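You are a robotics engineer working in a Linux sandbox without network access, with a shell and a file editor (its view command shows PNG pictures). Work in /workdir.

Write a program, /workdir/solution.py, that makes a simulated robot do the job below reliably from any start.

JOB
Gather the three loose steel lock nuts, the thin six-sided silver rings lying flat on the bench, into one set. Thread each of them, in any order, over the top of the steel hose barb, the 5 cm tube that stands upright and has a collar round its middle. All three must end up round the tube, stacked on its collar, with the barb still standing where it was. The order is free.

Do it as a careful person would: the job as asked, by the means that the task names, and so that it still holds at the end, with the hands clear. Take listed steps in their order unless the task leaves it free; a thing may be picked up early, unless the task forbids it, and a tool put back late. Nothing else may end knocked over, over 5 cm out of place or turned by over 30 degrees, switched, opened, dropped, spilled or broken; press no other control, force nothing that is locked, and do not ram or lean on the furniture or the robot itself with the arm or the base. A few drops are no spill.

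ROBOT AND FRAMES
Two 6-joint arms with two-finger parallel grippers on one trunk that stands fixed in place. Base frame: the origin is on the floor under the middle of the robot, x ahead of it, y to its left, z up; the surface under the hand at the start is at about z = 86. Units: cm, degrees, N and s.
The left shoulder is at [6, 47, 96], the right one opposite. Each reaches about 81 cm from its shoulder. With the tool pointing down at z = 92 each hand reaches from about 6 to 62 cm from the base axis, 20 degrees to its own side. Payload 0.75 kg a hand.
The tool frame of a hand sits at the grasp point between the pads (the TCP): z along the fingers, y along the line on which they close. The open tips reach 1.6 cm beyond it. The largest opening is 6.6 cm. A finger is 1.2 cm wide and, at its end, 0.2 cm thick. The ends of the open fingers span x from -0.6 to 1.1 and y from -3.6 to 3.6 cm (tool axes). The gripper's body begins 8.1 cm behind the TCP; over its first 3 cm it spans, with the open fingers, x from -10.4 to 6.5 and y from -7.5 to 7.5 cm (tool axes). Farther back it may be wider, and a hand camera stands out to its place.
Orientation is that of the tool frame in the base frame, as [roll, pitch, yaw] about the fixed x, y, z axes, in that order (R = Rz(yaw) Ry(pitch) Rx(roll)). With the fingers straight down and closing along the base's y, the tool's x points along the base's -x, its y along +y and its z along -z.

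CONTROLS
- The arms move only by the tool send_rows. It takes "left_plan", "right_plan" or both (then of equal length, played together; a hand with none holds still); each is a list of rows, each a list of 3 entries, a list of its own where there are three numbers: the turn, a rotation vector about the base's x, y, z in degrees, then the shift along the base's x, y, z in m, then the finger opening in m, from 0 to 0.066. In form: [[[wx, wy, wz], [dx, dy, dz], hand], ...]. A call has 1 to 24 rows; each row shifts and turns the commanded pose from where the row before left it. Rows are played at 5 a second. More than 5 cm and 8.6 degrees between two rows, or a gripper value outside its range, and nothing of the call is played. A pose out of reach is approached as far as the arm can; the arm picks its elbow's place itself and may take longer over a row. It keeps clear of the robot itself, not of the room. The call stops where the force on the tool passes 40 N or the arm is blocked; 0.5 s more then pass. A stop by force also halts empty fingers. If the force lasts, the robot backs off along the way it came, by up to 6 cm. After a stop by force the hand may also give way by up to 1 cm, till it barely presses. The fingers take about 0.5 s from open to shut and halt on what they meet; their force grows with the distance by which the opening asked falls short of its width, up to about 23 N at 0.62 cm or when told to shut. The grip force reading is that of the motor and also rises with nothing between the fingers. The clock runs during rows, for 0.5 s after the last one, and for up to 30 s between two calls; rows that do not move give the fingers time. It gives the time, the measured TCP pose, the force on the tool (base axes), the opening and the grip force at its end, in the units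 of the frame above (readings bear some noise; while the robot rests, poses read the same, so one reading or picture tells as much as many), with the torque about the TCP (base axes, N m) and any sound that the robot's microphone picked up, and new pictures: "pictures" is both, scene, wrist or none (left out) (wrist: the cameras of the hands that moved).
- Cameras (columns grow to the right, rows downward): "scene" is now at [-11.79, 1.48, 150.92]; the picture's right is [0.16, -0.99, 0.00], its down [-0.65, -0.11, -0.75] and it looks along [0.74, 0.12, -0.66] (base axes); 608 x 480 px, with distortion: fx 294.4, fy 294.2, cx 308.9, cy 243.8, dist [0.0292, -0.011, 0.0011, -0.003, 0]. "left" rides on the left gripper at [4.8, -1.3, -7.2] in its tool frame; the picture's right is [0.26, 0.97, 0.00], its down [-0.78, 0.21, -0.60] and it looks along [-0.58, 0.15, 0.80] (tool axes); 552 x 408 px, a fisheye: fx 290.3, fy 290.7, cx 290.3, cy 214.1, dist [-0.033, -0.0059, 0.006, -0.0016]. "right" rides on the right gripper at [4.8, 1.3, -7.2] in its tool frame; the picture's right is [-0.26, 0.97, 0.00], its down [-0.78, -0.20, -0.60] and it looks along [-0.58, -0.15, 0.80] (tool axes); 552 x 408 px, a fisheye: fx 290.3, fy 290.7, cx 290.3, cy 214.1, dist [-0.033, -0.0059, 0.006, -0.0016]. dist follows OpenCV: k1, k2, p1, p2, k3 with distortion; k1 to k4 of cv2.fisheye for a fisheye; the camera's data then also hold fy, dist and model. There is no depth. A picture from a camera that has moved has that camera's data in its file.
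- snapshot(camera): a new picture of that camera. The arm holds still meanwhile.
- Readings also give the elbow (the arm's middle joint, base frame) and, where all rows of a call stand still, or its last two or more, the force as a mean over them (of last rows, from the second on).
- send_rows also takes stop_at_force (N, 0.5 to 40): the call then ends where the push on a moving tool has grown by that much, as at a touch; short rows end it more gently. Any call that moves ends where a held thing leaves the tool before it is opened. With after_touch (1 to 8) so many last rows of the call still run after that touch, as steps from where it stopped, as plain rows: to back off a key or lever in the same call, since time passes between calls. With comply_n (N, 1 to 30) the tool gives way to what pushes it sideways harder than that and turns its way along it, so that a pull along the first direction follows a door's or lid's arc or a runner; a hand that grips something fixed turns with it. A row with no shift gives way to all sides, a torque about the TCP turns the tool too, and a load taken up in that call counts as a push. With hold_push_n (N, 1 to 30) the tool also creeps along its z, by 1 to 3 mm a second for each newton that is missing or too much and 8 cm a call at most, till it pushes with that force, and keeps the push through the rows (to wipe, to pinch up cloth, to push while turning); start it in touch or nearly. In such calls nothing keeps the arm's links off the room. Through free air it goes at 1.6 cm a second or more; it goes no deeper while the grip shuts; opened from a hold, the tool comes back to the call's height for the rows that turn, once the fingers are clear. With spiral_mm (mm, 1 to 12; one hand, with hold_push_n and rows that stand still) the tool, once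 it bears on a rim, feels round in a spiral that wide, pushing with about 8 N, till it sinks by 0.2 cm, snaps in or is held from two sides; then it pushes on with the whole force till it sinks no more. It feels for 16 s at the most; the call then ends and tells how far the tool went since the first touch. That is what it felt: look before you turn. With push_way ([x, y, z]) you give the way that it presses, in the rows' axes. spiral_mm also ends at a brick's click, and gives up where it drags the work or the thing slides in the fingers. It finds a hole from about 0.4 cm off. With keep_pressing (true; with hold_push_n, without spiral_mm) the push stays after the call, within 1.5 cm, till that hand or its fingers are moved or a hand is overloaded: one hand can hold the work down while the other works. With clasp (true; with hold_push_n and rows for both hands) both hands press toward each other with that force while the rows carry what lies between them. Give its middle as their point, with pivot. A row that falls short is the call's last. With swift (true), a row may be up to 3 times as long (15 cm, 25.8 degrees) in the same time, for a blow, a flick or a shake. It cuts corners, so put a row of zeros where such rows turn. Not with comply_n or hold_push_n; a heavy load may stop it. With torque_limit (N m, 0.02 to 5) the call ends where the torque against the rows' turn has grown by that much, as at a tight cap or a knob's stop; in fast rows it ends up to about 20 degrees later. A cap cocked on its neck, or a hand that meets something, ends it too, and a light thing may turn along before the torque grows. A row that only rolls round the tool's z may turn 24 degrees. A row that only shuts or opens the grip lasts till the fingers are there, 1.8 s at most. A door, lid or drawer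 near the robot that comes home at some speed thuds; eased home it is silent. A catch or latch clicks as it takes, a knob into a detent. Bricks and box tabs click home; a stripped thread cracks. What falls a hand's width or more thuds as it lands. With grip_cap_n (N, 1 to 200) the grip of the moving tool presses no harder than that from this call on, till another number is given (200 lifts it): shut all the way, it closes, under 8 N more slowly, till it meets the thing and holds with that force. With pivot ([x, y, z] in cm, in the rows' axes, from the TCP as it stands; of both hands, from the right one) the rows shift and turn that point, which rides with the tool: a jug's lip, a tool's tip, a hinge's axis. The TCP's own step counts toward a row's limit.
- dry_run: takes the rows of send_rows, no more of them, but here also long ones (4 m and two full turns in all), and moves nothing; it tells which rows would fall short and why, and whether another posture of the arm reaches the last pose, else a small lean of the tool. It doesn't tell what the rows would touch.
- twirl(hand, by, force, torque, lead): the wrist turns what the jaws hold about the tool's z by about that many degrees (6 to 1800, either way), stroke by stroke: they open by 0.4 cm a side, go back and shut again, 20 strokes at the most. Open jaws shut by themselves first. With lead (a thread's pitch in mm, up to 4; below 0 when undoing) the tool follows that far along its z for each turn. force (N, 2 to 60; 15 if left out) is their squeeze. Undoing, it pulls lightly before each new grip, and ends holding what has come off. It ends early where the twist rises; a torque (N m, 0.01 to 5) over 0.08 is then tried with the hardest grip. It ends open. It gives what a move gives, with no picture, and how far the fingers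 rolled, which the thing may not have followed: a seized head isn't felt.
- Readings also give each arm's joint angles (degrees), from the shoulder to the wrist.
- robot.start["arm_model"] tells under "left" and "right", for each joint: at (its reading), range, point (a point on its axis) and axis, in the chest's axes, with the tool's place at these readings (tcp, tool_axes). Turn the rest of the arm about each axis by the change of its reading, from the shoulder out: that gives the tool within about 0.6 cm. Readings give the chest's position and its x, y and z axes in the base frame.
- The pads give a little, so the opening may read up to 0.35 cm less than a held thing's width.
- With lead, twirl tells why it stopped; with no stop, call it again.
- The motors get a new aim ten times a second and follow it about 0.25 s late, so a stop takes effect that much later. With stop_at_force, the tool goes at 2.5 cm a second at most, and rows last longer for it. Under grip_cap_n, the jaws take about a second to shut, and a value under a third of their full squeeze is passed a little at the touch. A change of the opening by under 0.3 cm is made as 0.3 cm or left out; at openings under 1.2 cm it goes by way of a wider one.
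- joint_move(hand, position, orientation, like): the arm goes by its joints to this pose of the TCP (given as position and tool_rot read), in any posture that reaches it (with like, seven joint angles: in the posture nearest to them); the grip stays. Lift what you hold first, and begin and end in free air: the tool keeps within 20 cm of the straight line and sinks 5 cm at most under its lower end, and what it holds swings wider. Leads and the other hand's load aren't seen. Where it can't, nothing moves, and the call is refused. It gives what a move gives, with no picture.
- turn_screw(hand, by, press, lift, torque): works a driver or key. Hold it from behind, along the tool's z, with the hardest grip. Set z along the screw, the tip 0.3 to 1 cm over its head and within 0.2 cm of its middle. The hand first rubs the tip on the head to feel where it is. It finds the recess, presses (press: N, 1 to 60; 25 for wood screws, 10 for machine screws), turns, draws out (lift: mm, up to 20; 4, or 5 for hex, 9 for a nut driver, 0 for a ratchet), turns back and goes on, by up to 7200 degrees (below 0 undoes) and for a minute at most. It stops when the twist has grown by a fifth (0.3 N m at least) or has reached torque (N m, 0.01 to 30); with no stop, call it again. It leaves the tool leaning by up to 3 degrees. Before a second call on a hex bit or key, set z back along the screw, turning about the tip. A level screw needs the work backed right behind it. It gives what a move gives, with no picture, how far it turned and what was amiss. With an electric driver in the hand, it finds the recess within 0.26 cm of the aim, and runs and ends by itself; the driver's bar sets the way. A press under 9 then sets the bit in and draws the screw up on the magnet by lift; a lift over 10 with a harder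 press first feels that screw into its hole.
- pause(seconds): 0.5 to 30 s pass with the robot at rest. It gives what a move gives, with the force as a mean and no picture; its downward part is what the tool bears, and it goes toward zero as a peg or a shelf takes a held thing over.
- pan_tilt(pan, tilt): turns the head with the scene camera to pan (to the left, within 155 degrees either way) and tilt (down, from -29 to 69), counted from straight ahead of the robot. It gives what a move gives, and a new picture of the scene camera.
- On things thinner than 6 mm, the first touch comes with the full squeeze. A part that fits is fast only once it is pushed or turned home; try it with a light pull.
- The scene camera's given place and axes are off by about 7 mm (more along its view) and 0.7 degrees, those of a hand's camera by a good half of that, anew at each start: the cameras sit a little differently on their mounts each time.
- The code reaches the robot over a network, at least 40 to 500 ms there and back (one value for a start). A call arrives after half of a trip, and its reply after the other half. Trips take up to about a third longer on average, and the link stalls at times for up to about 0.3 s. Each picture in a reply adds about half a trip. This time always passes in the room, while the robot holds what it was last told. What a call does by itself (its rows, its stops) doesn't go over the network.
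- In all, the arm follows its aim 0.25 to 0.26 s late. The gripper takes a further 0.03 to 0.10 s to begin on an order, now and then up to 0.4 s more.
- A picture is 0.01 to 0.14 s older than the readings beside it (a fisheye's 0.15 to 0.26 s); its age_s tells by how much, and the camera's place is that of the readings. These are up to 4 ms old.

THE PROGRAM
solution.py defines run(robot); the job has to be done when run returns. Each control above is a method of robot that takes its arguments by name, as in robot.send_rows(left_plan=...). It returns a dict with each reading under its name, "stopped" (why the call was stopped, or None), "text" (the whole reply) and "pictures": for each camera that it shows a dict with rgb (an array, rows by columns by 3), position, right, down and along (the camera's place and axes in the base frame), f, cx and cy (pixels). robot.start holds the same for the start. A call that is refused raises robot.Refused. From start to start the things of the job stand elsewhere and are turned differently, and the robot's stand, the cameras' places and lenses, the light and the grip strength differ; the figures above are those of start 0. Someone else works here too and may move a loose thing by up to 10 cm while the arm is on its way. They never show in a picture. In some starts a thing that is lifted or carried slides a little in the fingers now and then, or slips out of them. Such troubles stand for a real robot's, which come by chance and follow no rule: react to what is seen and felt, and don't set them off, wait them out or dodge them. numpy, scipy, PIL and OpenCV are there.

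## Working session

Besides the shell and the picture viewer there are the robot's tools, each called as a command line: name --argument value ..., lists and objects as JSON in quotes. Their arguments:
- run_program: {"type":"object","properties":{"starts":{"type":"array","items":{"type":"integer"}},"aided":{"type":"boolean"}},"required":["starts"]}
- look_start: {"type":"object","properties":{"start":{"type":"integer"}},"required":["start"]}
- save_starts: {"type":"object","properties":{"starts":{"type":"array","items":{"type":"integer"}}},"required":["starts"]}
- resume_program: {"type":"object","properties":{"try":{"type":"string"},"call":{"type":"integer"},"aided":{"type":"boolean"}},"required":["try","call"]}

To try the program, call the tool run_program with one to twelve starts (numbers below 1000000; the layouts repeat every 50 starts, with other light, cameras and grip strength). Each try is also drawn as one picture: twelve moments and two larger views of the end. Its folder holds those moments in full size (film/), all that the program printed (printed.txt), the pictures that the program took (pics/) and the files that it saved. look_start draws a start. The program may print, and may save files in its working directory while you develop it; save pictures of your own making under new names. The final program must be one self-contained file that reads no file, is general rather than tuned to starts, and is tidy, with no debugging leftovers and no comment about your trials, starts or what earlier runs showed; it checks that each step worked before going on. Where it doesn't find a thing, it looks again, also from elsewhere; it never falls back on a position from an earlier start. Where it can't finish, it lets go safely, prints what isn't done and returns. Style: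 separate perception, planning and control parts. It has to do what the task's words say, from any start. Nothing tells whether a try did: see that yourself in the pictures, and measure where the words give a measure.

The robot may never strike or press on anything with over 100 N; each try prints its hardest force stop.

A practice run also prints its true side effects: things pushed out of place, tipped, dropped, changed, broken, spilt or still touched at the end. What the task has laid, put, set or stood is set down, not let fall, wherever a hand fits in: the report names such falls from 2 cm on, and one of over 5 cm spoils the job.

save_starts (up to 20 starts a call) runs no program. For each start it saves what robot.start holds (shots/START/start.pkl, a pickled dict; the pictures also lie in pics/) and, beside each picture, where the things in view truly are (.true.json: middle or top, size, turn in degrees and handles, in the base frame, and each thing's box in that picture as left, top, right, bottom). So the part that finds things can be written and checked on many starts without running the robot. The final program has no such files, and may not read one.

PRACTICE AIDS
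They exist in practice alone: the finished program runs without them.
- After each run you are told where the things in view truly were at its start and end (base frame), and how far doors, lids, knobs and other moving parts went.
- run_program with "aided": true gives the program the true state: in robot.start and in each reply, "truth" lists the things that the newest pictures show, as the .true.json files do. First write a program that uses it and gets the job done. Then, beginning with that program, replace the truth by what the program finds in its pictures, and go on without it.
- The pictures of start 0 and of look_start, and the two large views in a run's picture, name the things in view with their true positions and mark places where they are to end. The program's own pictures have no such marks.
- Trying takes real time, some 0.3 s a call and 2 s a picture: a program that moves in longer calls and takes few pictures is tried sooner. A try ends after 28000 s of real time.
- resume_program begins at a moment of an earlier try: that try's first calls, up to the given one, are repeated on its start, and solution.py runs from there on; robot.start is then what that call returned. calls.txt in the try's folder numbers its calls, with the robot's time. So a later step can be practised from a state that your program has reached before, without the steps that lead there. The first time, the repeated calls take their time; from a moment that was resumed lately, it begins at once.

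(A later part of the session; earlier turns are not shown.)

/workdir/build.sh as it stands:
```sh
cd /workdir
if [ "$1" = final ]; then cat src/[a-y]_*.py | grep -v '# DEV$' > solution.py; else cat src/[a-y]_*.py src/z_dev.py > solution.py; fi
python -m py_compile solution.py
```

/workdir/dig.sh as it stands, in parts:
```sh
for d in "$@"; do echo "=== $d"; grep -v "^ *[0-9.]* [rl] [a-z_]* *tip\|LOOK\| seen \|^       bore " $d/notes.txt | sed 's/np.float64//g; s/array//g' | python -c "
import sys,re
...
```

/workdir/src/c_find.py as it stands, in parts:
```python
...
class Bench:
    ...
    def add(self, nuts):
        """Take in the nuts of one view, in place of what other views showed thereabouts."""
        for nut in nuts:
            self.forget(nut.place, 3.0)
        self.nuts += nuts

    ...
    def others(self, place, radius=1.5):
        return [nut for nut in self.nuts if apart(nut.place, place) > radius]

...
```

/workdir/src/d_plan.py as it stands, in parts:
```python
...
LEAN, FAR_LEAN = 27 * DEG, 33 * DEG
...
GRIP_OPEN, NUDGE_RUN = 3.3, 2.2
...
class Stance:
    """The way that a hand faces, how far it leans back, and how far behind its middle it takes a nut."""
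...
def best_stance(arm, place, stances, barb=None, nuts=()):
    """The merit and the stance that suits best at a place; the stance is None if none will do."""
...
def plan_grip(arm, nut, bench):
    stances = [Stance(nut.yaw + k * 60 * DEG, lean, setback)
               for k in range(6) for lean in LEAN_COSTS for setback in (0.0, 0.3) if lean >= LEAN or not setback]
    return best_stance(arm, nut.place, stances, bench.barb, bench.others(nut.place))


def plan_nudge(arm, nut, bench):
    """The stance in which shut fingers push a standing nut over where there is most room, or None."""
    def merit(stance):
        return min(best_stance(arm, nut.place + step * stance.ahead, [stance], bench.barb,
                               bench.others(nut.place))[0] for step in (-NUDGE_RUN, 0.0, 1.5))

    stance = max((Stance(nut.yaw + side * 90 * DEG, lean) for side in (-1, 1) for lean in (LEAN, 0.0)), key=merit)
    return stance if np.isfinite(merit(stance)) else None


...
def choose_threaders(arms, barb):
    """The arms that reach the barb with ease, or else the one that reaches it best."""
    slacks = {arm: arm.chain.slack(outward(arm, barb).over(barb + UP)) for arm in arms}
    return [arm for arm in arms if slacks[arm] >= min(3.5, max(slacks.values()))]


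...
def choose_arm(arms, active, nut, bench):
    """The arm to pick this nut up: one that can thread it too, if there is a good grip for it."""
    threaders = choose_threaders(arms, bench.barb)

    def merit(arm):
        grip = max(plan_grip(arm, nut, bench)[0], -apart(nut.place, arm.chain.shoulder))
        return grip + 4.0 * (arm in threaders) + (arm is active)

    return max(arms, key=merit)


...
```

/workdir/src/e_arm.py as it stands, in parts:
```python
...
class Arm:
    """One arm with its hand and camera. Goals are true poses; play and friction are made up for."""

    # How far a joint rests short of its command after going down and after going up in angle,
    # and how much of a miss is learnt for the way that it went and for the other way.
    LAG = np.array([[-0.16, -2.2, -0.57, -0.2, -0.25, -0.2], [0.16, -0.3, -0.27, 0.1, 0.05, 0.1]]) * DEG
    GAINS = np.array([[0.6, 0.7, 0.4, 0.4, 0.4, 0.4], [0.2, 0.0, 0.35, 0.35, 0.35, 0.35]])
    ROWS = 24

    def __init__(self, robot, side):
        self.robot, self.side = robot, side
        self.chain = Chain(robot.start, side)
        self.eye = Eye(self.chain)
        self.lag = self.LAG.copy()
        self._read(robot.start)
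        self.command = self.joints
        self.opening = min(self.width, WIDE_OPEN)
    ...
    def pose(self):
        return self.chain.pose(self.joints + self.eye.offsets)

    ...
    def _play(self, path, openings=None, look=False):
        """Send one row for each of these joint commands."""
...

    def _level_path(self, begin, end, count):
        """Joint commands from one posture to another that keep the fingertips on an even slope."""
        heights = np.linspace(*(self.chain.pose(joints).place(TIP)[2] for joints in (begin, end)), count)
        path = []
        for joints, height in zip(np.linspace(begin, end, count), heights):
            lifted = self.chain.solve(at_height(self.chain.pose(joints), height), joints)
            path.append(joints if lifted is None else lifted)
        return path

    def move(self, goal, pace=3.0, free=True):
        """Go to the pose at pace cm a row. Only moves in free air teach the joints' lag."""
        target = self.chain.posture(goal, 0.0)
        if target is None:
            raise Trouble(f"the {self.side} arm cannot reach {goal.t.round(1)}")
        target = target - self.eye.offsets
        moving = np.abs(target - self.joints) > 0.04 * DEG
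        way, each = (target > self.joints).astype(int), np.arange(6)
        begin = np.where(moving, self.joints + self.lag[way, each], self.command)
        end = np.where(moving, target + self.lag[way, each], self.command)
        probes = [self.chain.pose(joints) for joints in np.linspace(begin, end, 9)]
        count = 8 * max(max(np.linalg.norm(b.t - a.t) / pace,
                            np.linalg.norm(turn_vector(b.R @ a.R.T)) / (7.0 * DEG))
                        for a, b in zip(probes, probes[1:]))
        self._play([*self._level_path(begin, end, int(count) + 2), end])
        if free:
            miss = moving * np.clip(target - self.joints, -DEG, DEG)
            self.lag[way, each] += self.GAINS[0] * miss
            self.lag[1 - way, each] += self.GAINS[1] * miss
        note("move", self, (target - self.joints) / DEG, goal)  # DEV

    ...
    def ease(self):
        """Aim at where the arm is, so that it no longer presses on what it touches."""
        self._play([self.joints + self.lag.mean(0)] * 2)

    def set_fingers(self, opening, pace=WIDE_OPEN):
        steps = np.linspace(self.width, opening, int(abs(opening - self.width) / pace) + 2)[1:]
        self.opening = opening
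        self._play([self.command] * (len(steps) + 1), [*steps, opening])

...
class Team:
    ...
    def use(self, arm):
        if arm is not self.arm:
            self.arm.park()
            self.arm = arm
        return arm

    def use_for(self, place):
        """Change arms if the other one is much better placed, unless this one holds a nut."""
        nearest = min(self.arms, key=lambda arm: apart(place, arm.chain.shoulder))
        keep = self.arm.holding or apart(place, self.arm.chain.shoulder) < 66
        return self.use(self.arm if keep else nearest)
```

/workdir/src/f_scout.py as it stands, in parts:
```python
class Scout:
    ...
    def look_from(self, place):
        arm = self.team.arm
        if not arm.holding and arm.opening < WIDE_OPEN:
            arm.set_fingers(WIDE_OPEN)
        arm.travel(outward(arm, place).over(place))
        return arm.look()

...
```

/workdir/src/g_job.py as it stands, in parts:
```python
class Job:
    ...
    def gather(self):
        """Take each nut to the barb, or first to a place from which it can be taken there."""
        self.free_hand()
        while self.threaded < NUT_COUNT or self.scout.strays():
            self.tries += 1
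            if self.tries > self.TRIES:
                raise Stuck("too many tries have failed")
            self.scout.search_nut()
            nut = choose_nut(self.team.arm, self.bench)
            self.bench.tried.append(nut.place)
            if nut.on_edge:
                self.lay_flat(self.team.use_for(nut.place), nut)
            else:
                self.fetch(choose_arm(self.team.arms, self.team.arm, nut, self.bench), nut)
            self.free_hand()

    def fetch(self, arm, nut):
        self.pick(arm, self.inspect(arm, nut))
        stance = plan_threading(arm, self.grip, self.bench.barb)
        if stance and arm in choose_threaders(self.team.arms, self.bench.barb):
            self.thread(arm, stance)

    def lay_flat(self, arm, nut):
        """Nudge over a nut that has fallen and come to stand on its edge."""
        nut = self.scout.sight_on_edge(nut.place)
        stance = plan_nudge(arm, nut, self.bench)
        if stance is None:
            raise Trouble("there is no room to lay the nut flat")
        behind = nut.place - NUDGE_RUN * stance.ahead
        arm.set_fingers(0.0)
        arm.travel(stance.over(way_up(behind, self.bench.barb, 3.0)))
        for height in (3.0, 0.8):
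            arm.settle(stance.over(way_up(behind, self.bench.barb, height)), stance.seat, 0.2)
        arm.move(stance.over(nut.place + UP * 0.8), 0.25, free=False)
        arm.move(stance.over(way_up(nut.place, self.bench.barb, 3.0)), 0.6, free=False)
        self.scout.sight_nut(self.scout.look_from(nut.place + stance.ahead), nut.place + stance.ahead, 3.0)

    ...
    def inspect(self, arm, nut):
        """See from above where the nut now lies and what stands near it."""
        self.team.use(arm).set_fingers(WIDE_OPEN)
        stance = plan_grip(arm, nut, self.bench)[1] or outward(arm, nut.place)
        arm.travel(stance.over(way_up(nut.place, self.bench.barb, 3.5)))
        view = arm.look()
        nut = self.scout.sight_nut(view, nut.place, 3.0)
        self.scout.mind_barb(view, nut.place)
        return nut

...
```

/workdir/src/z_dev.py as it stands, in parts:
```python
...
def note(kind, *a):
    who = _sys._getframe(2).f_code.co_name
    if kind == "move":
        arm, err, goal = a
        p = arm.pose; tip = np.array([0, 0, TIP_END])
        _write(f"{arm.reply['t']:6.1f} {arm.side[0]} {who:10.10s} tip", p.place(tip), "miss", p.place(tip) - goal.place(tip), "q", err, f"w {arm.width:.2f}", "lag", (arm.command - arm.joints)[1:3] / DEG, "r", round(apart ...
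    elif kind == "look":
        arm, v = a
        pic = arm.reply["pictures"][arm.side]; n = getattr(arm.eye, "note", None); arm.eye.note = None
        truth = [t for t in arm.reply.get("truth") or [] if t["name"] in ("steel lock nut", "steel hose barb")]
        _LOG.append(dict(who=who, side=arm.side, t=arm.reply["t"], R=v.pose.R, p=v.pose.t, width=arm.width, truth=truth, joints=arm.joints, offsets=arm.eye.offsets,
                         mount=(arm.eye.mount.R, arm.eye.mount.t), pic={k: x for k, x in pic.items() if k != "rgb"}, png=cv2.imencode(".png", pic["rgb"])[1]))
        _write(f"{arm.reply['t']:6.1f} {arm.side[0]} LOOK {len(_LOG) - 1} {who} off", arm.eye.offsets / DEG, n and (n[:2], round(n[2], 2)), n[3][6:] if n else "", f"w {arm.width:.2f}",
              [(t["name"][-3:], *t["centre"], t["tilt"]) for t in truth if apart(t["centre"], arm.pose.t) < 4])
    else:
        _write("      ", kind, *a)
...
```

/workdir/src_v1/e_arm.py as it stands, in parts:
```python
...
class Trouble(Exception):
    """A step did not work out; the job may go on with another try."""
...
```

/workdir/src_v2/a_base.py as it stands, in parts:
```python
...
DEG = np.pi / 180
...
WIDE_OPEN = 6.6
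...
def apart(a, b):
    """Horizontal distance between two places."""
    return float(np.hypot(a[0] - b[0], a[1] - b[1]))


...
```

View /workdir/v/a.png

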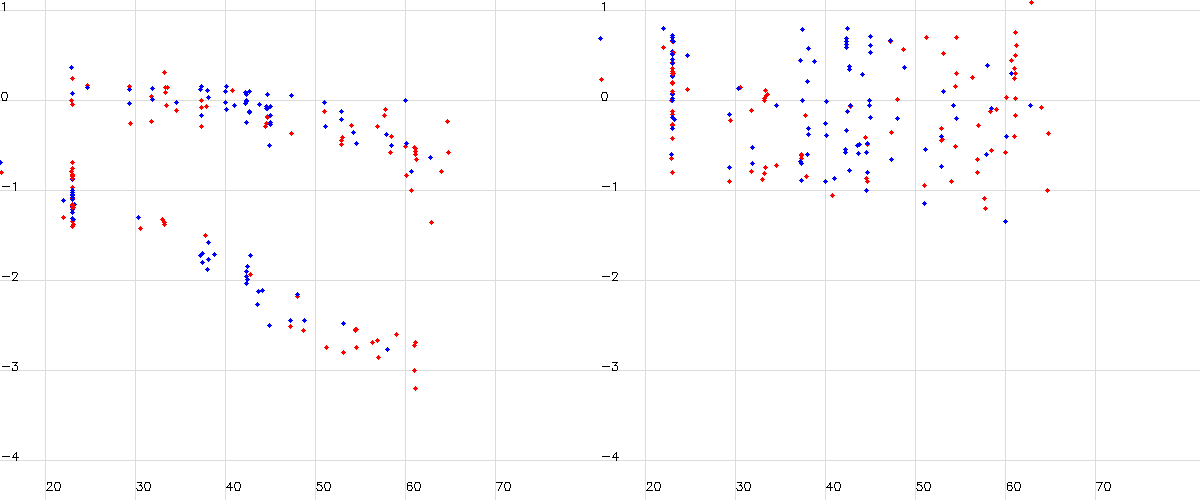

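```bash
cd /workdir && python - <<'E'
def sub(path, old, new):
    s=open(path).read()
    assert s.count(old)==1,(path,old,s.count(old))
    open(path,'w').write(s.replace(old,new))
sub('src/e_arm.py','''    # How far a joint rests short of its command after going down and after going up in angle,
    # and how much of a miss is learnt for the way that it went and for the other way.
    LAG = np.array([[-0.16, -2.2, -0.57, -0.2, -0.25, -0.2], [0.16, -0.3, -0.27, 0.1, 0.05, 0.1]]) * DEG
''','''    # How far a joint rests short of its command after going down and after going up in angle,
    # how that grows with each cm of reach, and how much of a miss is learnt for the way that
    # it went and for the other way.
    LAG = np.array([[-0.16, 0.0, -0.57, -0.2, -0.25, -0.2], [0.16, 0.65, -0.27, 0.1, 0.05, 0.1]]) * DEG
    SAG = np.array([[0, -0.048, 0, 0, 0, 0], [0, -0.018, 0, 0, 0, 0]]) * DEG
''')
sub('src/e_arm.py','''    def _level_path(self''','''    def _commands(self, joints):
        """The commands that leave the joints at these angles, coming from above and from below."""
        return joints + self.lag + self.SAG * apart(self.chain.pose(joints).t, self.chain.shoulder)

    def _level_path(self''')
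sub('src/e_arm.py','''        begin = np.where(moving, self.joints + self.lag[way, each], self.command)
        end = np.where(moving, target + self.lag[way, each], self.command)
''','''        begin, end = (np.where(moving, self._commands(joints)[way, each], self.command)
                      for joints in (self.joints, target))
        was = self.joints  # DEV
''')
sub('src/e_arm.py','''note("move", self, (target - self.joints) / DEG, goal)''','''note("move", self, (target - self.joints) / DEG, goal, (self.joints - was) / DEG)''')
sub('src/e_arm.py','self._play([self.joints + self.lag.mean(0)] * 2)','self._play([self._commands(self.joints).mean(0)] * 2)')
sub('src/z_dev.py','arm, err, goal = a','arm, err, goal, dq = a')
sub('src/z_dev.py','''"lag", (arm.command - arm.joints)[1:3] / DEG, "r", round(apart(p.t, arm.chain.shoulder), 1))''','''"lag", (arm.command - arm.joints) / DEG, "r", round(apart(p.t, arm.chain.shoulder), 1), "dq", dq)''')
sub('src/d_plan.py','''    """The stance in which shut fingers push a standing nut over where there is most room, or None."""
    def merit(stance):
        return min(best_stance(arm, nut.place + step * stance.ahead, [stance], bench.barb,
                               bench.others(nut.place))[0] for step in (-NUDGE_RUN, 0.0, 1.5))

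    stance = max((Stance(nut.yaw + side * 90 * DEG, lean) for side in (-1, 1) for lean in (LEAN, 0.0)), key=merit)
    return stance if np.isfinite(merit(stance)) else None
''','''    """The merit and the stance in which shut fingers push a standing nut over, to where there is room."""
    def all_the_way(stance):
        return min((best_stance(arm, nut.place + step * stance.ahead, [stance], bench.barb, bench.others(nut.place))
                    for step in (-NUDGE_RUN, 0.0, 1.5)), key=lambda plan: plan[0])

    stances = [Stance(nut.yaw + side * 90 * DEG, lean) for side in (-1, 1) for lean in (LEAN, 0.0)]
    return max(map(all_the_way, stances), key=lambda plan: plan[0])
''')
sub('src/d_plan.py','''    """The arm to pick this nut up: one that can thread it too, if there is a good grip for it."""
    threaders = choose_threaders(arms, bench.barb)

    def merit(arm):
        grip = max(plan_grip(arm, nut, bench)[0], -apart(nut.place, arm.chain.shoulder))
        return grip + 4.0 * (arm in threaders) + (arm is active)
''','''    """The arm to handle this nut: one that can thread it too, if it has a good stance there."""
    threaders = choose_threaders(arms, bench.barb)
    plan = plan_nudge if nut.on_edge else plan_grip

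    def merit(arm):
        fit = max(plan(arm, nut, bench)[0], -apart(nut.place, arm.chain.shoulder))
        return fit + 4.0 * (arm in threaders) + (arm is active)
''')
sub('src/g_job.py','''            if nut.on_edge:
                self.lay_flat(self.team.use_for(nut.place), nut)
            else:
                self.fetch(choose_arm(self.team.arms, self.team.arm, nut, self.bench), nut)
''','''            handle = self.lay_flat if nut.on_edge else self.fetch
            handle(self.team.use(choose_arm(self.team.arms, self.team.arm, nut, self.bench)), nut)
''')
sub('src/g_job.py','''        stance = plan_nudge(arm, nut, self.bench)
        if stance is None:
            raise Trouble("there is no room to lay the nut flat")
''','''        stance = plan_nudge(arm, nut, self.bench)[1]
        if stance is None:
            self.bench.add([nut])
            raise Trouble("there is no room to lay the nut flat")
''')
sub('src/g_job.py','''        self.team.use(arm).set_fingers(WIDE_OPEN)
''','''        arm.set_fingers(WIDE_OPEN)
''')
E
sh build.sh
```

```text
(no output)
```

run_program --starts '[51,53,54,55,58,59,75,52]' --aided true

```text
start 51: the program ran to its end; ended at 335 s after 175 calls; force stops 0; side effects: none; picture: runs/019_start51/film.png
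truly, at the start (base frame, cm): steel lock nut middle [40.4, 16.6, 86.2], turned -44.0 degrees; steel hose barb middle [39.5, -1.6, 88.6], turned 124.0 degrees; steel lock nut middle [25.8, -7.5, 86.2], turned -97.0 degrees; steel lock nut middle [26.3, 18.4, 86.2], turned -89.0 degrees; parts scale tare button middle [53.9, 31.0, 87.9], slid to -0.0 (shut 0.0, open 0.2); parts scale middle [62.5, 36.5, 86.9], turned -90.0 degrees; brass fork contact middle [62.5, 6.8, 86.6], turned -166.0 degrees; bronze bush middle [58.3, 1.0, 86.5], turned -90.0 degrees; blue plastic cradle middle [59.4, -1.6, 86.4], turned -113.0 degrees; nickel pipe union middle [63.8, 4.6, 86.7], turned 173.0 degrees; threaded brass nipple middle [62.1, -2.7, 86.9], turned 178.0 degrees; threaded brass nipple middle [57.7, 57.0, 87.3], turned 46.0 degrees; sponge middle [45.0, 63.0, 87.6]; brass nozzle middle [59.8, -24.1, 87.1], turned 164.0 degrees; green tray for passed parts middle [57.5, -27.5, 87.1], turned -90.0 degrees; white plastic roller middle [62.4, 0.3, 86.5], turned -68.0 degrees
truly, at the end (base frame, cm): steel lock nut middle [39.4, -1.5, 89.0], turned -20.0 degrees; steel hose barb middle [39.5, -1.6, 88.6], turned 124.0 degrees; steel lock nut middle [39.5, -1.7, 89.4], turned -81.0 degrees; steel lock nut middle [39.4, -1.6, 88.6], turned -80.0 degrees; sponge middle [45.0, 63.0, 87.6]; green tray for passed parts middle [57.5, -27.5, 87.1], turned -90.0 degrees; brass nozzle middle [59.7, -29.9, 87.1], turned 90.0 degrees; brass nozzle middle [59.8, -27.4, 87.1], turned -42.0 degrees; parts scale middle [62.5, 36.5, 86.9], turned -90.0 degrees; brass nozzle middle [59.8, -24.1, 87.1], turned 164.0 degrees; ink pad middle [55.0, -59.0, 86.7], turned -90.0 degrees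; threaded brass nipple middle [57.7, 57.0, 87.3], turned 46.0 degrees; bronze bush middle [57.5, 59.5, 86.9], turned -99.0 degrees; steel tray for unwashed parts middle [59.5, 56.5, 86.9], turned -90.0 degrees; pen middle [64.2, -42.5, 86.5], turned -86.0 degrees; vice jaw middle [25.9, -80.0, 93.0], slid to 0.0 (shut 0.0, open 8.0)
truly, parts that move: parts scale tare button slides from 0 (shut) to 2 (open) mm: -0 at the start, -0 to -0 on the way, -0 at the end; vice jaw slides from 0 (shut) to 80 (open) mm: 0 at the start, 0 to 0 on the way, 0 at the end
All three nuts are on the barb.

start 53: the program ran to its end; ended at 293 s after 164 calls; force stops 0; side effects: none; picture: runs/019_start53/film.png
truly, at the start (base frame, cm): steel lock nut middle [36.1, 5.6, 86.2], turned 98.0 degrees; steel hose barb middle [23.7, -1.5, 88.6], turned -10.0 degrees; steel lock nut middle [27.6, -13.6, 86.2], turned 161.0 degrees; steel lock nut middle [33.7, 20.8, 86.2], turned 6.0 degrees; bronze bush middle [53.3, 1.0, 86.5], turned -90.0 degrees; blue plastic cradle middle [54.4, -1.6, 86.4], turned -113.0 degrees; threaded brass nipple middle [57.1, -2.7, 86.9], turned 178.0 degrees; brass nozzle middle [54.8, -24.1, 87.1], turned 164.0 degrees; green tray for passed parts middle [52.5, -27.5, 87.1], turned -90.0 degrees; white plastic roller middle [57.4, 0.3, 86.5], turned -68.0 degrees; white flanged bearing middle [55.9, 2.9, 86.4], turned -90.0 degrees; brass nozzle middle [54.8, -27.4, 87.1], turned -42.0 degrees; brass nozzle middle [60.6, -3.4, 86.7], turned -171.0 degrees; brass nozzle middle [54.7, -29.9, 87.1], turned 90.0 degrees; threaded nickel sleeve middle [60.3, 0.2, 86.7], turned -174.0 degrees; nickel pipe union middle [58.8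, 4.6, 86.7], turned 173.0 degrees
truly, at the end (base frame, cm): steel lock nut middle [23.8, -1.5, 89.0], turned 85.0 degrees; steel hose barb middle [23.7, -1.5, 88.6], turned -10.0 degrees; steel lock nut middle [23.6, -1.5, 89.4], turned 153.0 degrees; steel lock nut middle [23.7, -1.6, 88.6], turned -25.0 degrees; green tray for passed parts middle [52.5, -27.5, 87.1], turned -90.0 degrees; brass nozzle middle [54.7, -29.9, 87.1], turned 90.0 degrees; brass nozzle middle [54.8, -27.4, 87.1], turned -42.0 degrees; sponge middle [40.0, 63.0, 87.6]; brass nozzle middle [54.8, -24.1, 87.1], turned 164.0 degrees; parts scale middle [57.5, 36.5, 86.9], turned -90.0 degrees; ink pad middle [50.0, -59.0, 86.7], turned -90.0 degrees; pen middle [59.2, -42.5, 86.5], turned -86.0 degrees; threaded brass nipple middle [52.7, 57.0, 87.3], turned 46.0 degrees; steel tray for unwashed parts middle [54.5, 56.5, 86.9], turned -90.0 degrees; brass nozzle middle [57.1, 53.1, 87.1], turned -116.0 degrees; lid of the ink pad middle [57.3, -59.0, 86.4], turned to 180.0 degrees (shut 0.0, open 180.0)
truly, parts that move: parts scale tare button slides from 0 (shut) to 2 (open) mm: -0 at the start, -0 to -0 on the way, -0 at the end; lid of the ink pad turns from 0 (shut) to 180 (open) degrees: 180 at the start, 180 to 180 on the way, 180 at the end
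All three nuts are on the barb.

start 54: the program ran to its end; ended at 450 s after 213 calls; force stops 0; side effects: none; picture: runs/019_start54/film.png
truly, at the start (base frame, cm): steel lock nut middle [38.8, 2.3, 86.2], turned 78.0 degrees; steel hose barb middle [42.4, 5.7, 88.6], turned 15.0 degrees; steel lock nut middle [27.3, -15.1, 86.2], turned 93.0 degrees; steel lock nut middle [38.0, 13.4, 86.2], turned -3.0 degrees; green tray for passed parts middle [57.5, -22.5, 87.1], turned -90.0 degrees; brass fork contact middle [62.5, 11.8, 86.6], turned -166.0 degrees; white flanged bearing middle [60.9, 7.9, 86.4], turned -90.0 degrees; brass nozzle middle [59.8, -19.1, 87.1], turned 164.0 degrees; blue plastic cradle middle [59.4, 3.4, 86.4], turned -113.0 degrees; brass nozzle middle [59.8, -22.4, 87.1], turned -42.0 degrees; nickel pipe union middle [63.8, 9.6, 86.7], turned 173.0 degrees; brass nozzle middle [59.7, -24.9, 87.1], turned 90.0 degrees; white plastic roller middle [62.4, 5.3, 86.5], turned -68.0 degrees; threaded brass nipple middle [62.1, 2.3, 86.9], turned 178.0 degrees; threaded nickel sleeve middle [65.3, 5.2, 86.7], turned -174.0 degrees; knurled brass screw middle [68.5, 10.8, 86.5], turned -168.0 degrees
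truly, at the end (base frame, cm): steel lock nut middle [42.4, 5.6, 89.4], turned 36.0 degrees; steel hose barb middle [42.4, 5.7, 88.6], turned 15.0 degrees; steel lock nut middle [42.3, 5.6, 89.0], turned 117.0 degrees; steel lock nut middle [42.3, 5.7, 88.6], turned -4.0 degrees; parts scale tare button middle [53.9, 36.0, 87.9], slid to -0.0 (shut 0.0, open 0.2); ink pad middle [55.0, -54.0, 86.7], turned -90.0 degrees; green tray for passed parts middle [57.5, -22.5, 87.1], turned -90.0 degrees; brass nozzle middle [59.7, -24.9, 87.1], turned 90.0 degrees; vice jaw middle [26.0, -75.0, 93.0], slid to 0.0 (shut 0.0, open 8.0); brass nozzle middle [59.8, -22.4, 87.1], turned -42.0 degrees; parts scale middle [62.5, 41.5, 86.9], turned -90.0 degrees; vice screw bar middle [18.5, -75.0, 90.6], turned to 0.0 degrees (shut 0.0, open 200.0); bronze bush middle [57.1, 57.5, 86.9], turned -136.0 degrees; brass nozzle middle [59.8, -19.1, 87.1], turned 164.0 degrees; pen middle [64.2, -37.5, 86.5], turned -86.0 degrees; lid of the ink pad middle [62.3, -54.0, 86.4], turned to 180.0 degrees (shut 0.0, open 180.0)
truly, parts that move: vice jaw slides from 0 (shut) to 80 (open) mm: 0 at the start, 0 to 0 on the way, 0 at the end; vice screw bar turns from 0 (shut) to 200 (open) degrees: 0 at the start, 0 to 0 on the way, 0 at the end; lid of the ink pad turns from 0 (shut) to 180 (open) degrees: 180 at the start, 180 to 180 on the way, 180 at the end; parts scale tare button slides from 0 (shut) to 2 (open) mm: -0 at the start, -0 to -0 on the way, -0 at the end
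Trying again: no nut lies where one was expected.
Trying again: the left arm was stopped: stopped in row 5 (left hand): the held thing left the tool; the commanded pose is now the measured one.
All three nuts are on the barb.

start 55: the program ran to its end; ended at 362 s after 203 calls; force stops 0; side effects: lock nut tipped; picture: runs/019_start55/film.png
truly, at the start (base frame, cm): steel lock nut middle [41.8, 1.7, 86.2], turned 69.0 degrees; steel hose barb middle [39.6, -11.0, 88.6], turned 104.0 degrees; steel lock nut middle [40.4, -24.3, 86.2], turned -134.0 degrees; steel lock nut middle [37.6, 6.4, 86.2], turned 95.0 degrees; green tray for passed parts middle [57.5, -27.5, 87.1], turned -90.0 degrees; brass nozzle middle [59.8, -24.1, 87.1], turned 164.0 degrees; brass nozzle middle [59.8, -27.4, 87.1], turned -42.0 degrees; brass nozzle middle [59.7, -29.9, 87.1], turned 90.0 degrees; bronze bush middle [58.3, 1.0, 86.5], turned -90.0 degrees; blue plastic cradle middle [59.4, -1.6, 86.4], turned -113.0 degrees; parts scale tare button middle [53.9, 31.0, 87.9], slid to -0.0 (shut 0.0, open 0.2); white flanged bearing middle [60.9, 2.9, 86.4], turned -90.0 degrees; threaded brass nipple middle [62.1, -2.7, 86.9], turned 178.0 degrees; brass fork contact middle [62.5, 6.8, 86.6], turned -166.0 degrees; nickel pipe union middle [63.8, 4.6, 86.7], turned 173.0 degrees; white plastic roller middle [62.4, 0.3, 86.5], turned -68.0 degrees
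truly, at the end (base frame, cm): steel lock nut middle [39.5, -11.1, 89.0], turned 82.0 degrees; steel hose barb middle [39.6, -11.0, 88.6], turned 104.0 degrees; steel lock nut middle [39.5, -11.0, 88.6], turned 72.0 degrees; steel lock nut middle [39.5, -11.0, 89.4], turned 83.0 degrees; parts scale tare button middle [53.9, 31.0, 87.9], slid to -0.0 (shut 0.0, open 0.2); green tray for passed parts middle [57.5, -27.5, 87.1], turned -90.0 degrees; sponge middle [45.0, 63.0, 87.6]; brass nozzle middle [59.7, -29.9, 87.1], turned 90.0 degrees; brass nozzle middle [59.8, -27.4, 87.1], turned -42.0 degrees; bronze bush middle [57.1, 52.5, 86.9], turned -136.0 degrees; brass nozzle middle [59.8, -24.1, 87.1], turned 164.0 degrees; parts scale middle [62.5, 36.5, 86.9], turned -90.0 degrees; ink pad middle [55.0, -59.0, 86.7], turned -90.0 degrees; threaded brass nipple middle [57.7, 57.0, 87.3], turned 46.0 degrees; pen middle [64.2, -42.5, 86.5], turned -86.0 degrees; bronze bush middle [57.5, 59.5, 86.9], turned -99.0 degrees
truly, parts that move: parts scale tare button slides from 0 (shut) to 2 (open) mm: -0 at the start, -0 to -0 on the way, -0 at the end; vice jaw slides from 0 (shut) to 80 (open) mm: 0 at the start, 0 to 0 on the way, 0 at the end
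Trying again: the right arm was stopped: stopped in row 5 (right hand): the held thing left the tool; the commanded pose is now the measured one.
Trying again: no nut lies where one was expected.
All three nuts are on the barb.

start 58: the program ran to its end; ended at 319 s after 175 calls; force stops 0; side effects: none; picture: runs/019_start58/film.png
truly, at the start (base frame, cm): steel lock nut middle [39.0, 12.0, 86.2], turned -24.0 degrees; steel hose barb middle [31.7, -8.0, 88.6], turned 158.0 degrees; steel lock nut middle [30.6, -20.1, 86.2], turned 100.0 degrees; steel lock nut middle [30.1, 13.5, 86.2], turned 97.0 degrees; parts scale tare button middle [53.9, 26.0, 87.9], slid to -0.0 (shut 0.0, open 0.2); brass fork contact middle [62.5, 1.8, 86.6], turned -166.0 degrees; white flanged bearing middle [60.9, -2.1, 86.4], turned -90.0 degrees; blue plastic cradle middle [59.4, -6.6, 86.4], turned -113.0 degrees; nickel pipe union middle [63.8, -0.4, 86.7], turned 173.0 degrees; white plastic roller middle [62.4, -4.7, 86.5], turned -68.0 degrees; parts scale middle [62.5, 31.5, 86.9], turned -90.0 degrees; threaded brass nipple middle [62.1, -7.7, 86.9], turned 178.0 degrees; threaded nickel sleeve middle [65.3, -4.8, 86.7], turned -174.0 degrees; green tray for passed parts middle [57.5, -32.5, 87.1], turned -90.0 degrees; brass nozzle middle [59.8, -29.1, 87.1], turned 164.0 degrees; knurled brass screw middle [68.5, 0.8, 86.5], turned -168.0 degrees
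truly, at the end (base frame, cm): steel lock nut middle [31.6, -8.0, 89.0], turned -20.0 degrees; steel hose barb middle [31.7, -8.0, 88.6], turned 158.0 degrees; steel lock nut middle [31.7, -8.0, 89.4], turned 82.0 degrees; steel lock nut middle [31.6, -8.1, 88.6], turned 99.0 degrees; sponge middle [45.0, 58.0, 87.6]; green tray for passed parts middle [57.5, -32.5, 87.1], turned -90.0 degrees; brass nozzle middle [59.7, -34.9, 87.1], turned 90.0 degrees; brass nozzle middle [59.8, -32.4, 87.1], turned -42.0 degrees; brass nozzle middle [59.8, -29.1, 87.1], turned 164.0 degrees; threaded brass nipple middle [57.7, 52.0, 87.3], turned 46.0 degrees; parts scale middle [62.5, 31.5, 86.9], turned -90.0 degrees; steel tray for unwashed parts middle [59.5, 51.5, 86.9], turned -90.0 degrees; pen middle [64.2, -47.5, 86.5], turned -86.0 degrees; threaded brass nipple middle [62.0, 55.0, 87.3], turned 82.0 degrees; ink pad middle [55.0, -64.0, 86.7], turned -90.0 degrees
truly, parts that move: parts scale tare button slides from 0 (shut) to 2 (open) mm: -0 at the start, -0 to -0 on the way, -0 at the end
Trying again: no nut lies where one was expected.
All three nuts are on the barb.

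start 59: the program ran to its end; ended at 299 s after 166 calls; force stops 0; side effects: none; picture: runs/019_start59/film.png
truly, at the start (base frame, cm): steel lock nut middle [34.8, 31.8, 86.2], turned -132.0 degrees; steel hose barb middle [22.5, -6.1, 88.6], turned 133.0 degrees; steel lock nut middle [40.9, -1.6, 86.2], turned 137.0 degrees; steel lock nut middle [21.1, 4.8, 86.2], turned -52.0 degrees; bronze bush middle [53.3, 6.0, 86.5], turned -90.0 degrees; blue plastic cradle middle [54.4, 3.4, 86.4], turned -113.0 degrees; parts scale tare button middle [48.9, 36.0, 87.9], slid to -0.0 (shut 0.0, open 0.2); threaded brass nipple middle [57.1, 2.3, 86.9], turned 178.0 degrees; white flanged bearing middle [55.9, 7.9, 86.4], turned -90.0 degrees; brass nozzle middle [54.8, -19.1, 87.1], turned 164.0 degrees; white plastic roller middle [57.4, 5.3, 86.5], turned -68.0 degrees; green tray for passed parts middle [52.5, -22.5, 87.1], turned -90.0 degrees; brass nozzle middle [54.8, -22.4, 87.1], turned -42.0 degrees; brass nozzle middle [60.6, 1.6, 86.7], turned -171.0 degrees; nickel pipe union middle [58.8, 9.6, 86.7], turned 173.0 degrees; brass fork contact middle [57.5, 11.8, 86.6], turned -166.0 degrees
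truly, at the end (base frame, cm): steel lock nut middle [22.5, -6.2, 88.6], turned -159.0 degrees; steel hose barb middle [22.5, -6.1, 88.6], turned 134.0 degrees; steel lock nut middle [22.3, -6.1, 89.4], turned 141.0 degrees; steel lock nut middle [22.5, -6.2, 89.0], turned -38.0 degrees; parts scale tare button middle [48.9, 36.0, 87.9], slid to -0.0 (shut 0.0, open 0.2); ink pad middle [50.0, -54.0, 86.7], turned -90.0 degrees; green tray for passed parts middle [52.5, -22.5, 87.1], turned -90.0 degrees; brass nozzle middle [54.7, -24.9, 87.1], turned 90.0 degrees; parts scale middle [57.5, 41.5, 86.9], turned -90.0 degrees; brass nozzle middle [54.8, -22.4, 87.1], turned -42.0 degrees; pen middle [59.2, -37.5, 86.5], turned -86.0 degrees; brass nozzle middle [54.8, -19.1, 87.1], turned 164.0 degrees; sponge middle [40.0, 68.0, 87.6]; lid of the ink pad middle [57.3, -54.0, 86.4], turned to 180.0 degrees (shut 0.0, open 180.0); vice jaw middle [20.9, -75.0, 93.0], slid to 0.0 (shut 0.0, open 8.0); brass nozzle middle [57.1, 58.1, 87.1], turned -116.0 degrees
truly, parts that move: parts scale tare button slides from 0 (shut) to 2 (open) mm: -0 at the start, -0 to -0 on the way, -0 at the end; lid of the ink pad turns from 0 (shut) to 180 (open) degrees: 180 at the start, 180 to 180 on the way, 180 at the end; vice jaw slides from 0 (shut) to 80 (open) mm: 0 at the start, 0 to 0 on the way, 0 at the end; zero key of the tester slides from 0 (shut) to 2 (open) mm: -0 at the start, -0 to -0 on the way, -0 at the end
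All three nuts are on the barb.

start 75: the program ran to its end; ended at 438 s after 228 calls; force stops 0; side effects: none; picture: runs/019_start75/film.png
truly, at the start (base frame, cm): steel hose barb middle [43.6, 17.4, 88.6], turned -5.0 degrees; steel lock nut middle [36.7, -0.3, 86.2], turned -36.0 degrees; steel lock nut middle [27.3, 9.4, 86.2], turned -52.0 degrees; green tray for passed parts middle [57.5, -22.5, 87.1], turned -90.0 degrees; brass nozzle middle [59.8, -19.1, 87.1], turned 164.0 degrees; blue plastic cradle middle [59.4, 3.4, 86.4], turned -113.0 degrees; parts scale tare button middle [53.9, 36.0, 87.9], slid to -0.0 (shut 0.0, open 0.2); brass nozzle middle [59.8, -22.4, 87.1], turned -42.0 degrees; threaded brass nipple middle [62.1, 2.3, 86.9], turned 178.0 degrees; brass nozzle middle [59.7, -24.9, 87.1], turned 90.0 degrees; white plastic roller middle [62.4, 5.3, 86.5], turned -68.0 degrees; brass nozzle middle [65.6, 1.6, 86.7], turned -171.0 degrees; nickel pipe union middle [63.8, 9.6, 86.7], turned 173.0 degrees; brass fork contact middle [62.5, 11.8, 86.6], turned -166.0 degrees; slotted brass collet middle [69.5, 1.4, 86.6], turned -93.0 degrees; parts scale middle [62.5, 41.5, 86.9], turned -90.0 degrees
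truly, at the end (base frame, cm): steel lock nut middle [43.6, 17.3, 89.0], turned -63.0 degrees; steel hose barb middle [43.7, 17.4, 88.6], turned -5.0 degrees; steel lock nut middle [43.7, 17.3, 89.4], turned -4.0 degrees; parts scale tare button middle [53.9, 36.0, 87.9], slid to -0.0 (shut 0.0, open 0.2); ink pad middle [55.0, -54.0, 86.7], turned -90.0 degrees; green tray for passed parts middle [57.5, -22.5, 87.1], turned -90.0 degrees; brass nozzle middle [59.7, -24.9, 87.1], turned 90.0 degrees; brass nozzle middle [59.8, -22.4, 87.1], turned -42.0 degrees; sponge middle [45.0, 68.0, 87.6]; parts scale middle [62.5, 41.5, 86.9], turned -90.0 degrees; brass nozzle middle [59.8, -19.1, 87.1], turned 164.0 degrees; vice jaw middle [25.9, -75.0, 93.0], slid to 0.0 (shut 0.0, open 8.0); pen middle [64.2, -37.5, 86.5], turned -86.0 degrees; vice screw bar middle [18.5, -75.0, 90.6], turned to 0.0 degrees (shut 0.0, open 200.0); lid of the ink pad middle [62.3, -54.0, 86.4], turned to 180.0 degrees (shut 0.0, open 180.0); brass nozzle middle [62.1, 58.1, 87.1], turned -116.0 degrees
truly, parts that move: parts scale tare button slides from 0 (shut) to 2 (open) mm: -0 at the start, -0 to -0 on the way, -0 at the end; vice jaw slides from 0 (shut) to 80 (open) mm: 0 at the start, 0 to 0 on the way, 0 at the end; lid of the ink pad turns from 0 (shut) to 180 (open) degrees: 180 at the start, 180 to 180 on the way, 180 at the end; vice screw bar turns from 0 (shut) to 200 (open) degrees: 0 at the start, 0 to 0 on the way, 0 at the end
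Trying again: the left arm was stopped: stopped in row 10 (left hand): the held thing left the tool; the commanded pose is now the measured one.
Trying again: the left arm was stopped: stopped in row 7 (left hand): the held thing left the tool; the commanded pose is now the measured one.
All three nuts are on the barb.

start 52: the program ran to its end; ended at 311 s after 174 calls; force stops 0; side effects: none; picture: runs/019_start52/film.png
truly, at the start (base frame, cm): steel lock nut middle [49.6, 5.9, 86.2], turned -7.0 degrees; steel hose barb middle [29.2, 10.1, 88.6], turned 18.0 degrees; steel lock nut middle [32.1, -25.8, 86.2], turned -123.0 degrees; steel lock nut middle [21.3, 6.3, 86.2], turned -18.0 degrees; green tray for passed parts middle [52.5, -27.5, 87.1], turned -90.0 degrees; brass nozzle middle [54.8, -24.1, 87.1], turned 164.0 degrees; blue plastic cradle middle [54.4, -1.6, 86.4], turned -113.0 degrees; bronze bush middle [53.3, 1.0, 86.5], turned -90.0 degrees; brass nozzle middle [54.8, -27.4, 87.1], turned -42.0 degrees; threaded brass nipple middle [57.1, -2.7, 86.9], turned 178.0 degrees; brass nozzle middle [54.7, -29.9, 87.1], turned 90.0 degrees; white plastic roller middle [57.4, 0.3, 86.5], turned -68.0 degrees; white flanged bearing middle [55.9, 2.9, 86.4], turned -90.0 degrees; brass nozzle middle [60.6, -3.4, 86.7], turned -171.0 degrees; threaded nickel sleeve middle [60.3, 0.2, 86.7], turned -174.0 degrees; parts scale tare button middle [48.9, 31.0, 87.9], slid to -0.0 (shut 0.0, open 0.2)
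truly, at the end (base frame, cm): steel lock nut middle [29.2, 10.0, 89.0], turned -13.0 degrees; steel hose barb middle [29.2, 10.1, 88.6], turned 18.0 degrees; steel lock nut middle [29.2, 10.0, 89.4], turned -97.0 degrees; steel lock nut middle [29.3, 10.1, 88.6], turned -13.0 degrees; parts scale tare button middle [48.9, 31.0, 87.9], slid to -0.0 (shut 0.0, open 0.2); green tray for passed parts middle [52.5, -27.5, 87.1], turned -90.0 degrees; brass nozzle middle [54.7, -29.9, 87.1], turned 90.0 degrees; sponge middle [40.0, 63.0, 87.6]; bronze bush middle [52.1, 52.5, 86.9], turned -136.0 degrees; brass nozzle middle [54.8, -27.4, 87.1], turned -42.0 degrees; parts scale middle [57.5, 36.5, 86.9], turned -90.0 degrees; brass nozzle middle [54.8, -24.1, 87.1], turned 164.0 degrees; ink pad middle [50.0, -59.0, 86.7], turned -90.0 degrees; threaded brass nipple middle [52.7, 57.0, 87.3], turned 46.0 degrees; pen middle [59.2, -42.5, 86.5], turned -86.0 degrees; brass nozzle middle [57.1, 53.1, 87.1], turned -116.0 degrees
truly, parts that move: parts scale tare button slides from 0 (shut) to 2 (open) mm: -0 at the start, -0 to -0 on the way, -0 at the end
All three nuts are on the barb.
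```

```bash
cd /workdir && grep -B7 -A12 "left the tool" runs/019_start55/notes.txt | grep -v " bore " | sed 's/ lag .*//' | cut -c1-240; grep LOOK runs/019_start55/notes.txt | sed 's/off.* w / /' | tail -22 | cut -c1-200; for s in 54 75; do grep -B3 -A3 "left the tool" runs/019_start$s/notes.txt | sed 's/ lag .*//; s/off.* w / /' | cut -c1-200; done
```

```text
 130.7 r travel     tip [ 36.9  -14.89  94.25] miss [-0.15  0.05 -0.05] q [-0.11 -0.   -0.06 -0.18 -0.14  0.05] w 1.68
 131.5 r LOOK 21 thread off [ 0.   -0.06 -0.09  0.44  1.57 -0.94] ((37, 36), 0.27) [-0.03  0.02 -0.01 -0.01 -0.05  0.02] w 1.68 [('nut', 37.5, -14.9, 94.1, 1)]
 133.3 r thread     tip [ 37.77 -13.39  92.49] miss [-0.05 -0.09  0.02] q [ 0.07  0.12 -0.08 -0.03 -0.19  0.32] w 1.68
 134.1 r LOOK 22 thread off [ 0.   -0.05 -0.1   0.44  1.56 -0.94] ((137, 135), 0.2) [ 0.01  0.   -0.   -0.   -0.03  0.01] w 1.68 [('arb', 39.6, -11.0, 88.6, 0), ('nut', 38.3, -13.4, 92.3, 1)]
       hold 0.050405334545696 0.027422164539241824 -0.061833406308878736 -0.0017238483041053078 0.9375
Trying again: the right arm was stopped: stopped in row 5 (right hand): the held thing left the tool; the commanded pose is now the measured one.
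 140.7 r rise       tip [ 39.27 -10.62  95.26] miss [0.19 0.28 0.96] q [-0.08  0.58  0.76  0.03 -0.2  -0.71] w 3.30
 143.6 r travel     tip [ 39.29 -10.85  95.35] miss [0.17 0.2  1.05] q [ 0.18  0.87  0.37 -0.75  0.03  0.37] w 6.60
 144.3 r LOOK 23 inspect off [ 0.   -0.05 -0.09  0.43  1.56 -0.92] ((91, 90), 0.19) [-0.03 -0.01  0.   -0.03  0.02  0.03] w 6.60 [('arb', 39.6, -11.0, 88.6, 0)]
       seen [([37.74, -15.31], 0.37, 0.082, 29), ([41.27, 1.79], 0.31, 0.112, 9)]
Trying again: no nut lies where one was expected.
 148.3 r travel     tip [ 37.9  -15.23  94.85] miss [0.16 0.1  0.55] q [ 0.34  0.29  0.43 -0.82 -0.37  0.58] w 6.60
 149.1 r LOOK 24 inspect off [-0.   -0.04 -0.12  0.44  1.58 -0.88] ((161, 153), 0.23) [ 0.    0.03  0.    0.    0.01 -0.03] w 6.60 [('nut', 38.2, -15.5, 86.2, 180)]
       seen [([37.73, -15.29], 0.41, 0.101, 28)]
       guess [ 39.1  -10.87  91.1 ]
 152.0 r travel     tip [ 40.89 -15.55  94.93] miss [0.14 0.06 0.56] q [ 0.16  0.38  0.44 -0.25 -0.35  0.19] w 6.60
 152.8 r LOOK 25 look_from off [-0.   -0.04 -0.11  0.44  1.58 -0.88] ((191, 185), 0.21) [ 0.   -0.01  0.   -0.    0.01 -0.01] w 6.60 [('nut', 38.2, -15.5, 86.2, 180)]
 213.9 r LOOK 34 look_from  6.60 []
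 216.2 r LOOK 35 look_from  6.60 []
 230.5 r LOOK 36 inspect  6.60 [('nut', 41.8, 1.7, 86.2, 0)]
 236.7 r LOOK 37 approach  3.30 [('nut', 41.8, 1.7, 86.2, 0)]
 240.1 r LOOK 38 approach  3.30 [('nut', 41.8, 1.7, 86.2, 0)]
 263.6 r LOOK 39 thread  1.73 [('nut', 35.1, -12.7, 94.4, 0)]
 266.2 r LOOK 40 thread  1.73 [('nut', 36.9, -12.2, 92.6, 0), ('arb', 39.6, -11.0, 88.6, 0), ('nut', 39.5, -11.0, 88.6, 180)]
 269.0 r LOOK 41 thread  1.73 [('nut', 39.6, -11.0, 92.1, 0), ('arb', 39.6, -11.0, 88.6, 0), ('nut', 39.5, -11.0, 88.6, 180)]
 277.4 r LOOK 42 enter  1.73 [('nut', 39.5, -11.1, 90.4, 0), ('arb', 39.6, -11.0, 88.6, 1), ('nut', 39.5, -11.0, 88.7, 179)]
 280.6 r LOOK 43 seat  1.73 [('nut', 39.5, -11.1, 89.4, 0), ('arb', 39.6, -11.0, 88.6, 0), ('nut', 39.5, -11.0, 88.6, 180)]
 289.9 r LOOK 44 look_from  6.60 []
 292.4 r LOOK 45 look_from  6.60 []
 298.5 r LOOK 46 inspect  6.60 [('nut', 37.6, 6.4, 86.2, 0)]
 304.9 r LOOK 47 approach  3.30 [('nut', 37.6, 6.4, 86.2, 0)]
 308.2 r LOOK 48 approach  3.30 [('nut', 37.6, 6.4, 86.2, 0)]
 328.8 r LOOK 49 thread  1.72 [('nut', 35.3, -12.7, 94.2, 1)]
 331.4 r LOOK 50 thread  1.72 [('nut', 39.5, -11.1, 89.0, 0), ('arb', 39.6, -11.0, 88.6, 0), ('nut', 39.5, -11.0, 88.6, 180), ('nut', 37.3, -12.1, 92.5, 1)]
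 335.3 r LOOK 51 thread  1.72 [('nut', 39.5, -11.1, 89.0, 0), ('arb', 39.6, -11.0, 88.6, 0), ('nut', 39.5, -11.0, 88.6, 180), ('nut', 39.7, -11.0, 92.1, 1)]
 342.5 r LOOK 52 enter  1.72 [('nut', 39.5, -11.1, 89.0, 0), ('arb', 39.6, -11.0, 88.6, 0), ('nut', 39.5, -11.0, 88.6, 180), ('nut', 39.6, -10.9, 90.6, 0)]
 345.6 r LOOK 53 seat  1.72 [('nut', 39.5, -11.1, 89.0, 1), ('arb', 39.6, -11.0, 88.6, 1), ('nut', 39.4, -11.0, 88.7, 179), ('nut', 39.5, -11.0, 89.9, 0)]
 354.9 r LOOK 54 look_from  6.60 []
 357.5 r LOOK 55 look_from  6.60 []
       seen [([38.82, 2.11], 0.4, 0.157, 18)]
 250.4 l settle     tip [38.75  2.08 86.8 ] miss [-0.05 -0.03 -0.07] q [-0.02  0.14 -0.36 -0.07  0.42  0.07] w 3.30
 252.7 l pick       tip [38.77  2.09 86.04] miss [-0.03 -0.02  0.18] q [ 0.01  0.25 -0.08 -0.13  0.01  0.54] w 3.33
Trying again: the left arm was stopped: stopped in row 5 (left hand): the held thing left the tool; the commanded pose is now the measured one.
 260.6 l rise       tip [39.1   1.49 95.17] miss [ 0.22 -0.5   0.87] q [-0.07 -0.26  2.    0.12 -0.51  0.85] w 3.30
 272.5 l travel     tip [ 26.73 -14.32  94.05] miss [ 0.18 -0.09 -0.25] q [ 0.68 -2.01  3.55 -1.45 -3.47  0.08] w 6.60
 273.5 l LOOK 39 inspect  6.60 [('nut', 27.3, -15.1, 86.2, 0)]
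 134.3 l pick       tip [26.84  9.04 87.53] miss [-0.08  0.07 -0.34] q [-0.04 -0.6   0.2  -0.06 -0.31  0.01] w 1.72
       carry [array([26.84,  9.04, 89.2 ]), array([38.9 , 17.89, 89.2 ])]
 135.8 l carry      tip [26.75  9.05 89.  ] miss [-0.09  0.01 -0.2 ] q [-0.03 -0.46  0.29 -0.16 -0.35  0.08] w 1.72
Trying again: the left arm was stopped: stopped in row 10 (left hand): the held thing left the tool; the commanded pose is now the measured one.
 144.1 l rise       tip [36.36 13.73 95.25] miss [ 0.23 -0.29  0.95] q [0.01 0.75 0.66 0.08 0.03 0.08] w 3.31
 147.2 l travel     tip [36.14 13.83 95.  ] miss [ 0.08 -0.14  0.7 ] q [ 0.02  0.67  0.37 -0.1  -0.1   0.05] w 6.59
 148.1 l LOOK 21 inspect  6.59 [('nut', 34.5, 12.9, 86.2, 0)]
--
       carry [array([36.12, -0.9 , 89.2 ]), array([34.24, 16.8 , 89.2 ]), array([41.27, 20.84, 89.2 ])]
 348.4 l carry      tip [35.98 -0.94 89.25] miss [-0.14 -0.05  0.05] q [-0.22  0.17 -0.17  0.23  0.14 -0.2 ] w 1.72
 351.5 l carry      tip [34.25 16.89 89.41] miss [0.   0.09 0.21] q [ 0.36  0.64 -0.75 -1.53  0.79  2.14] w 1.72
Trying again: the left arm was stopped: stopped in row 7 (left hand): the held thing left the tool; the commanded pose is now the measured one.
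 358.9 l rise       tip [41.27 21.03 94.12] miss [ 0.33  0.43 -0.18] q [ 0.14  0.47 -1.11  0.94  2.03 -0.58] w 3.31
 362.8 l travel     tip [40.98 20.43 94.48] miss [-0.   -0.31  0.18] q [-0.47  0.26 -0.03  0.07  0.58  0.19] w 6.59
 363.6 l LOOK 46 inspect  6.59 [('nut', 38.8, 19.7, 86.2, 0)]
```

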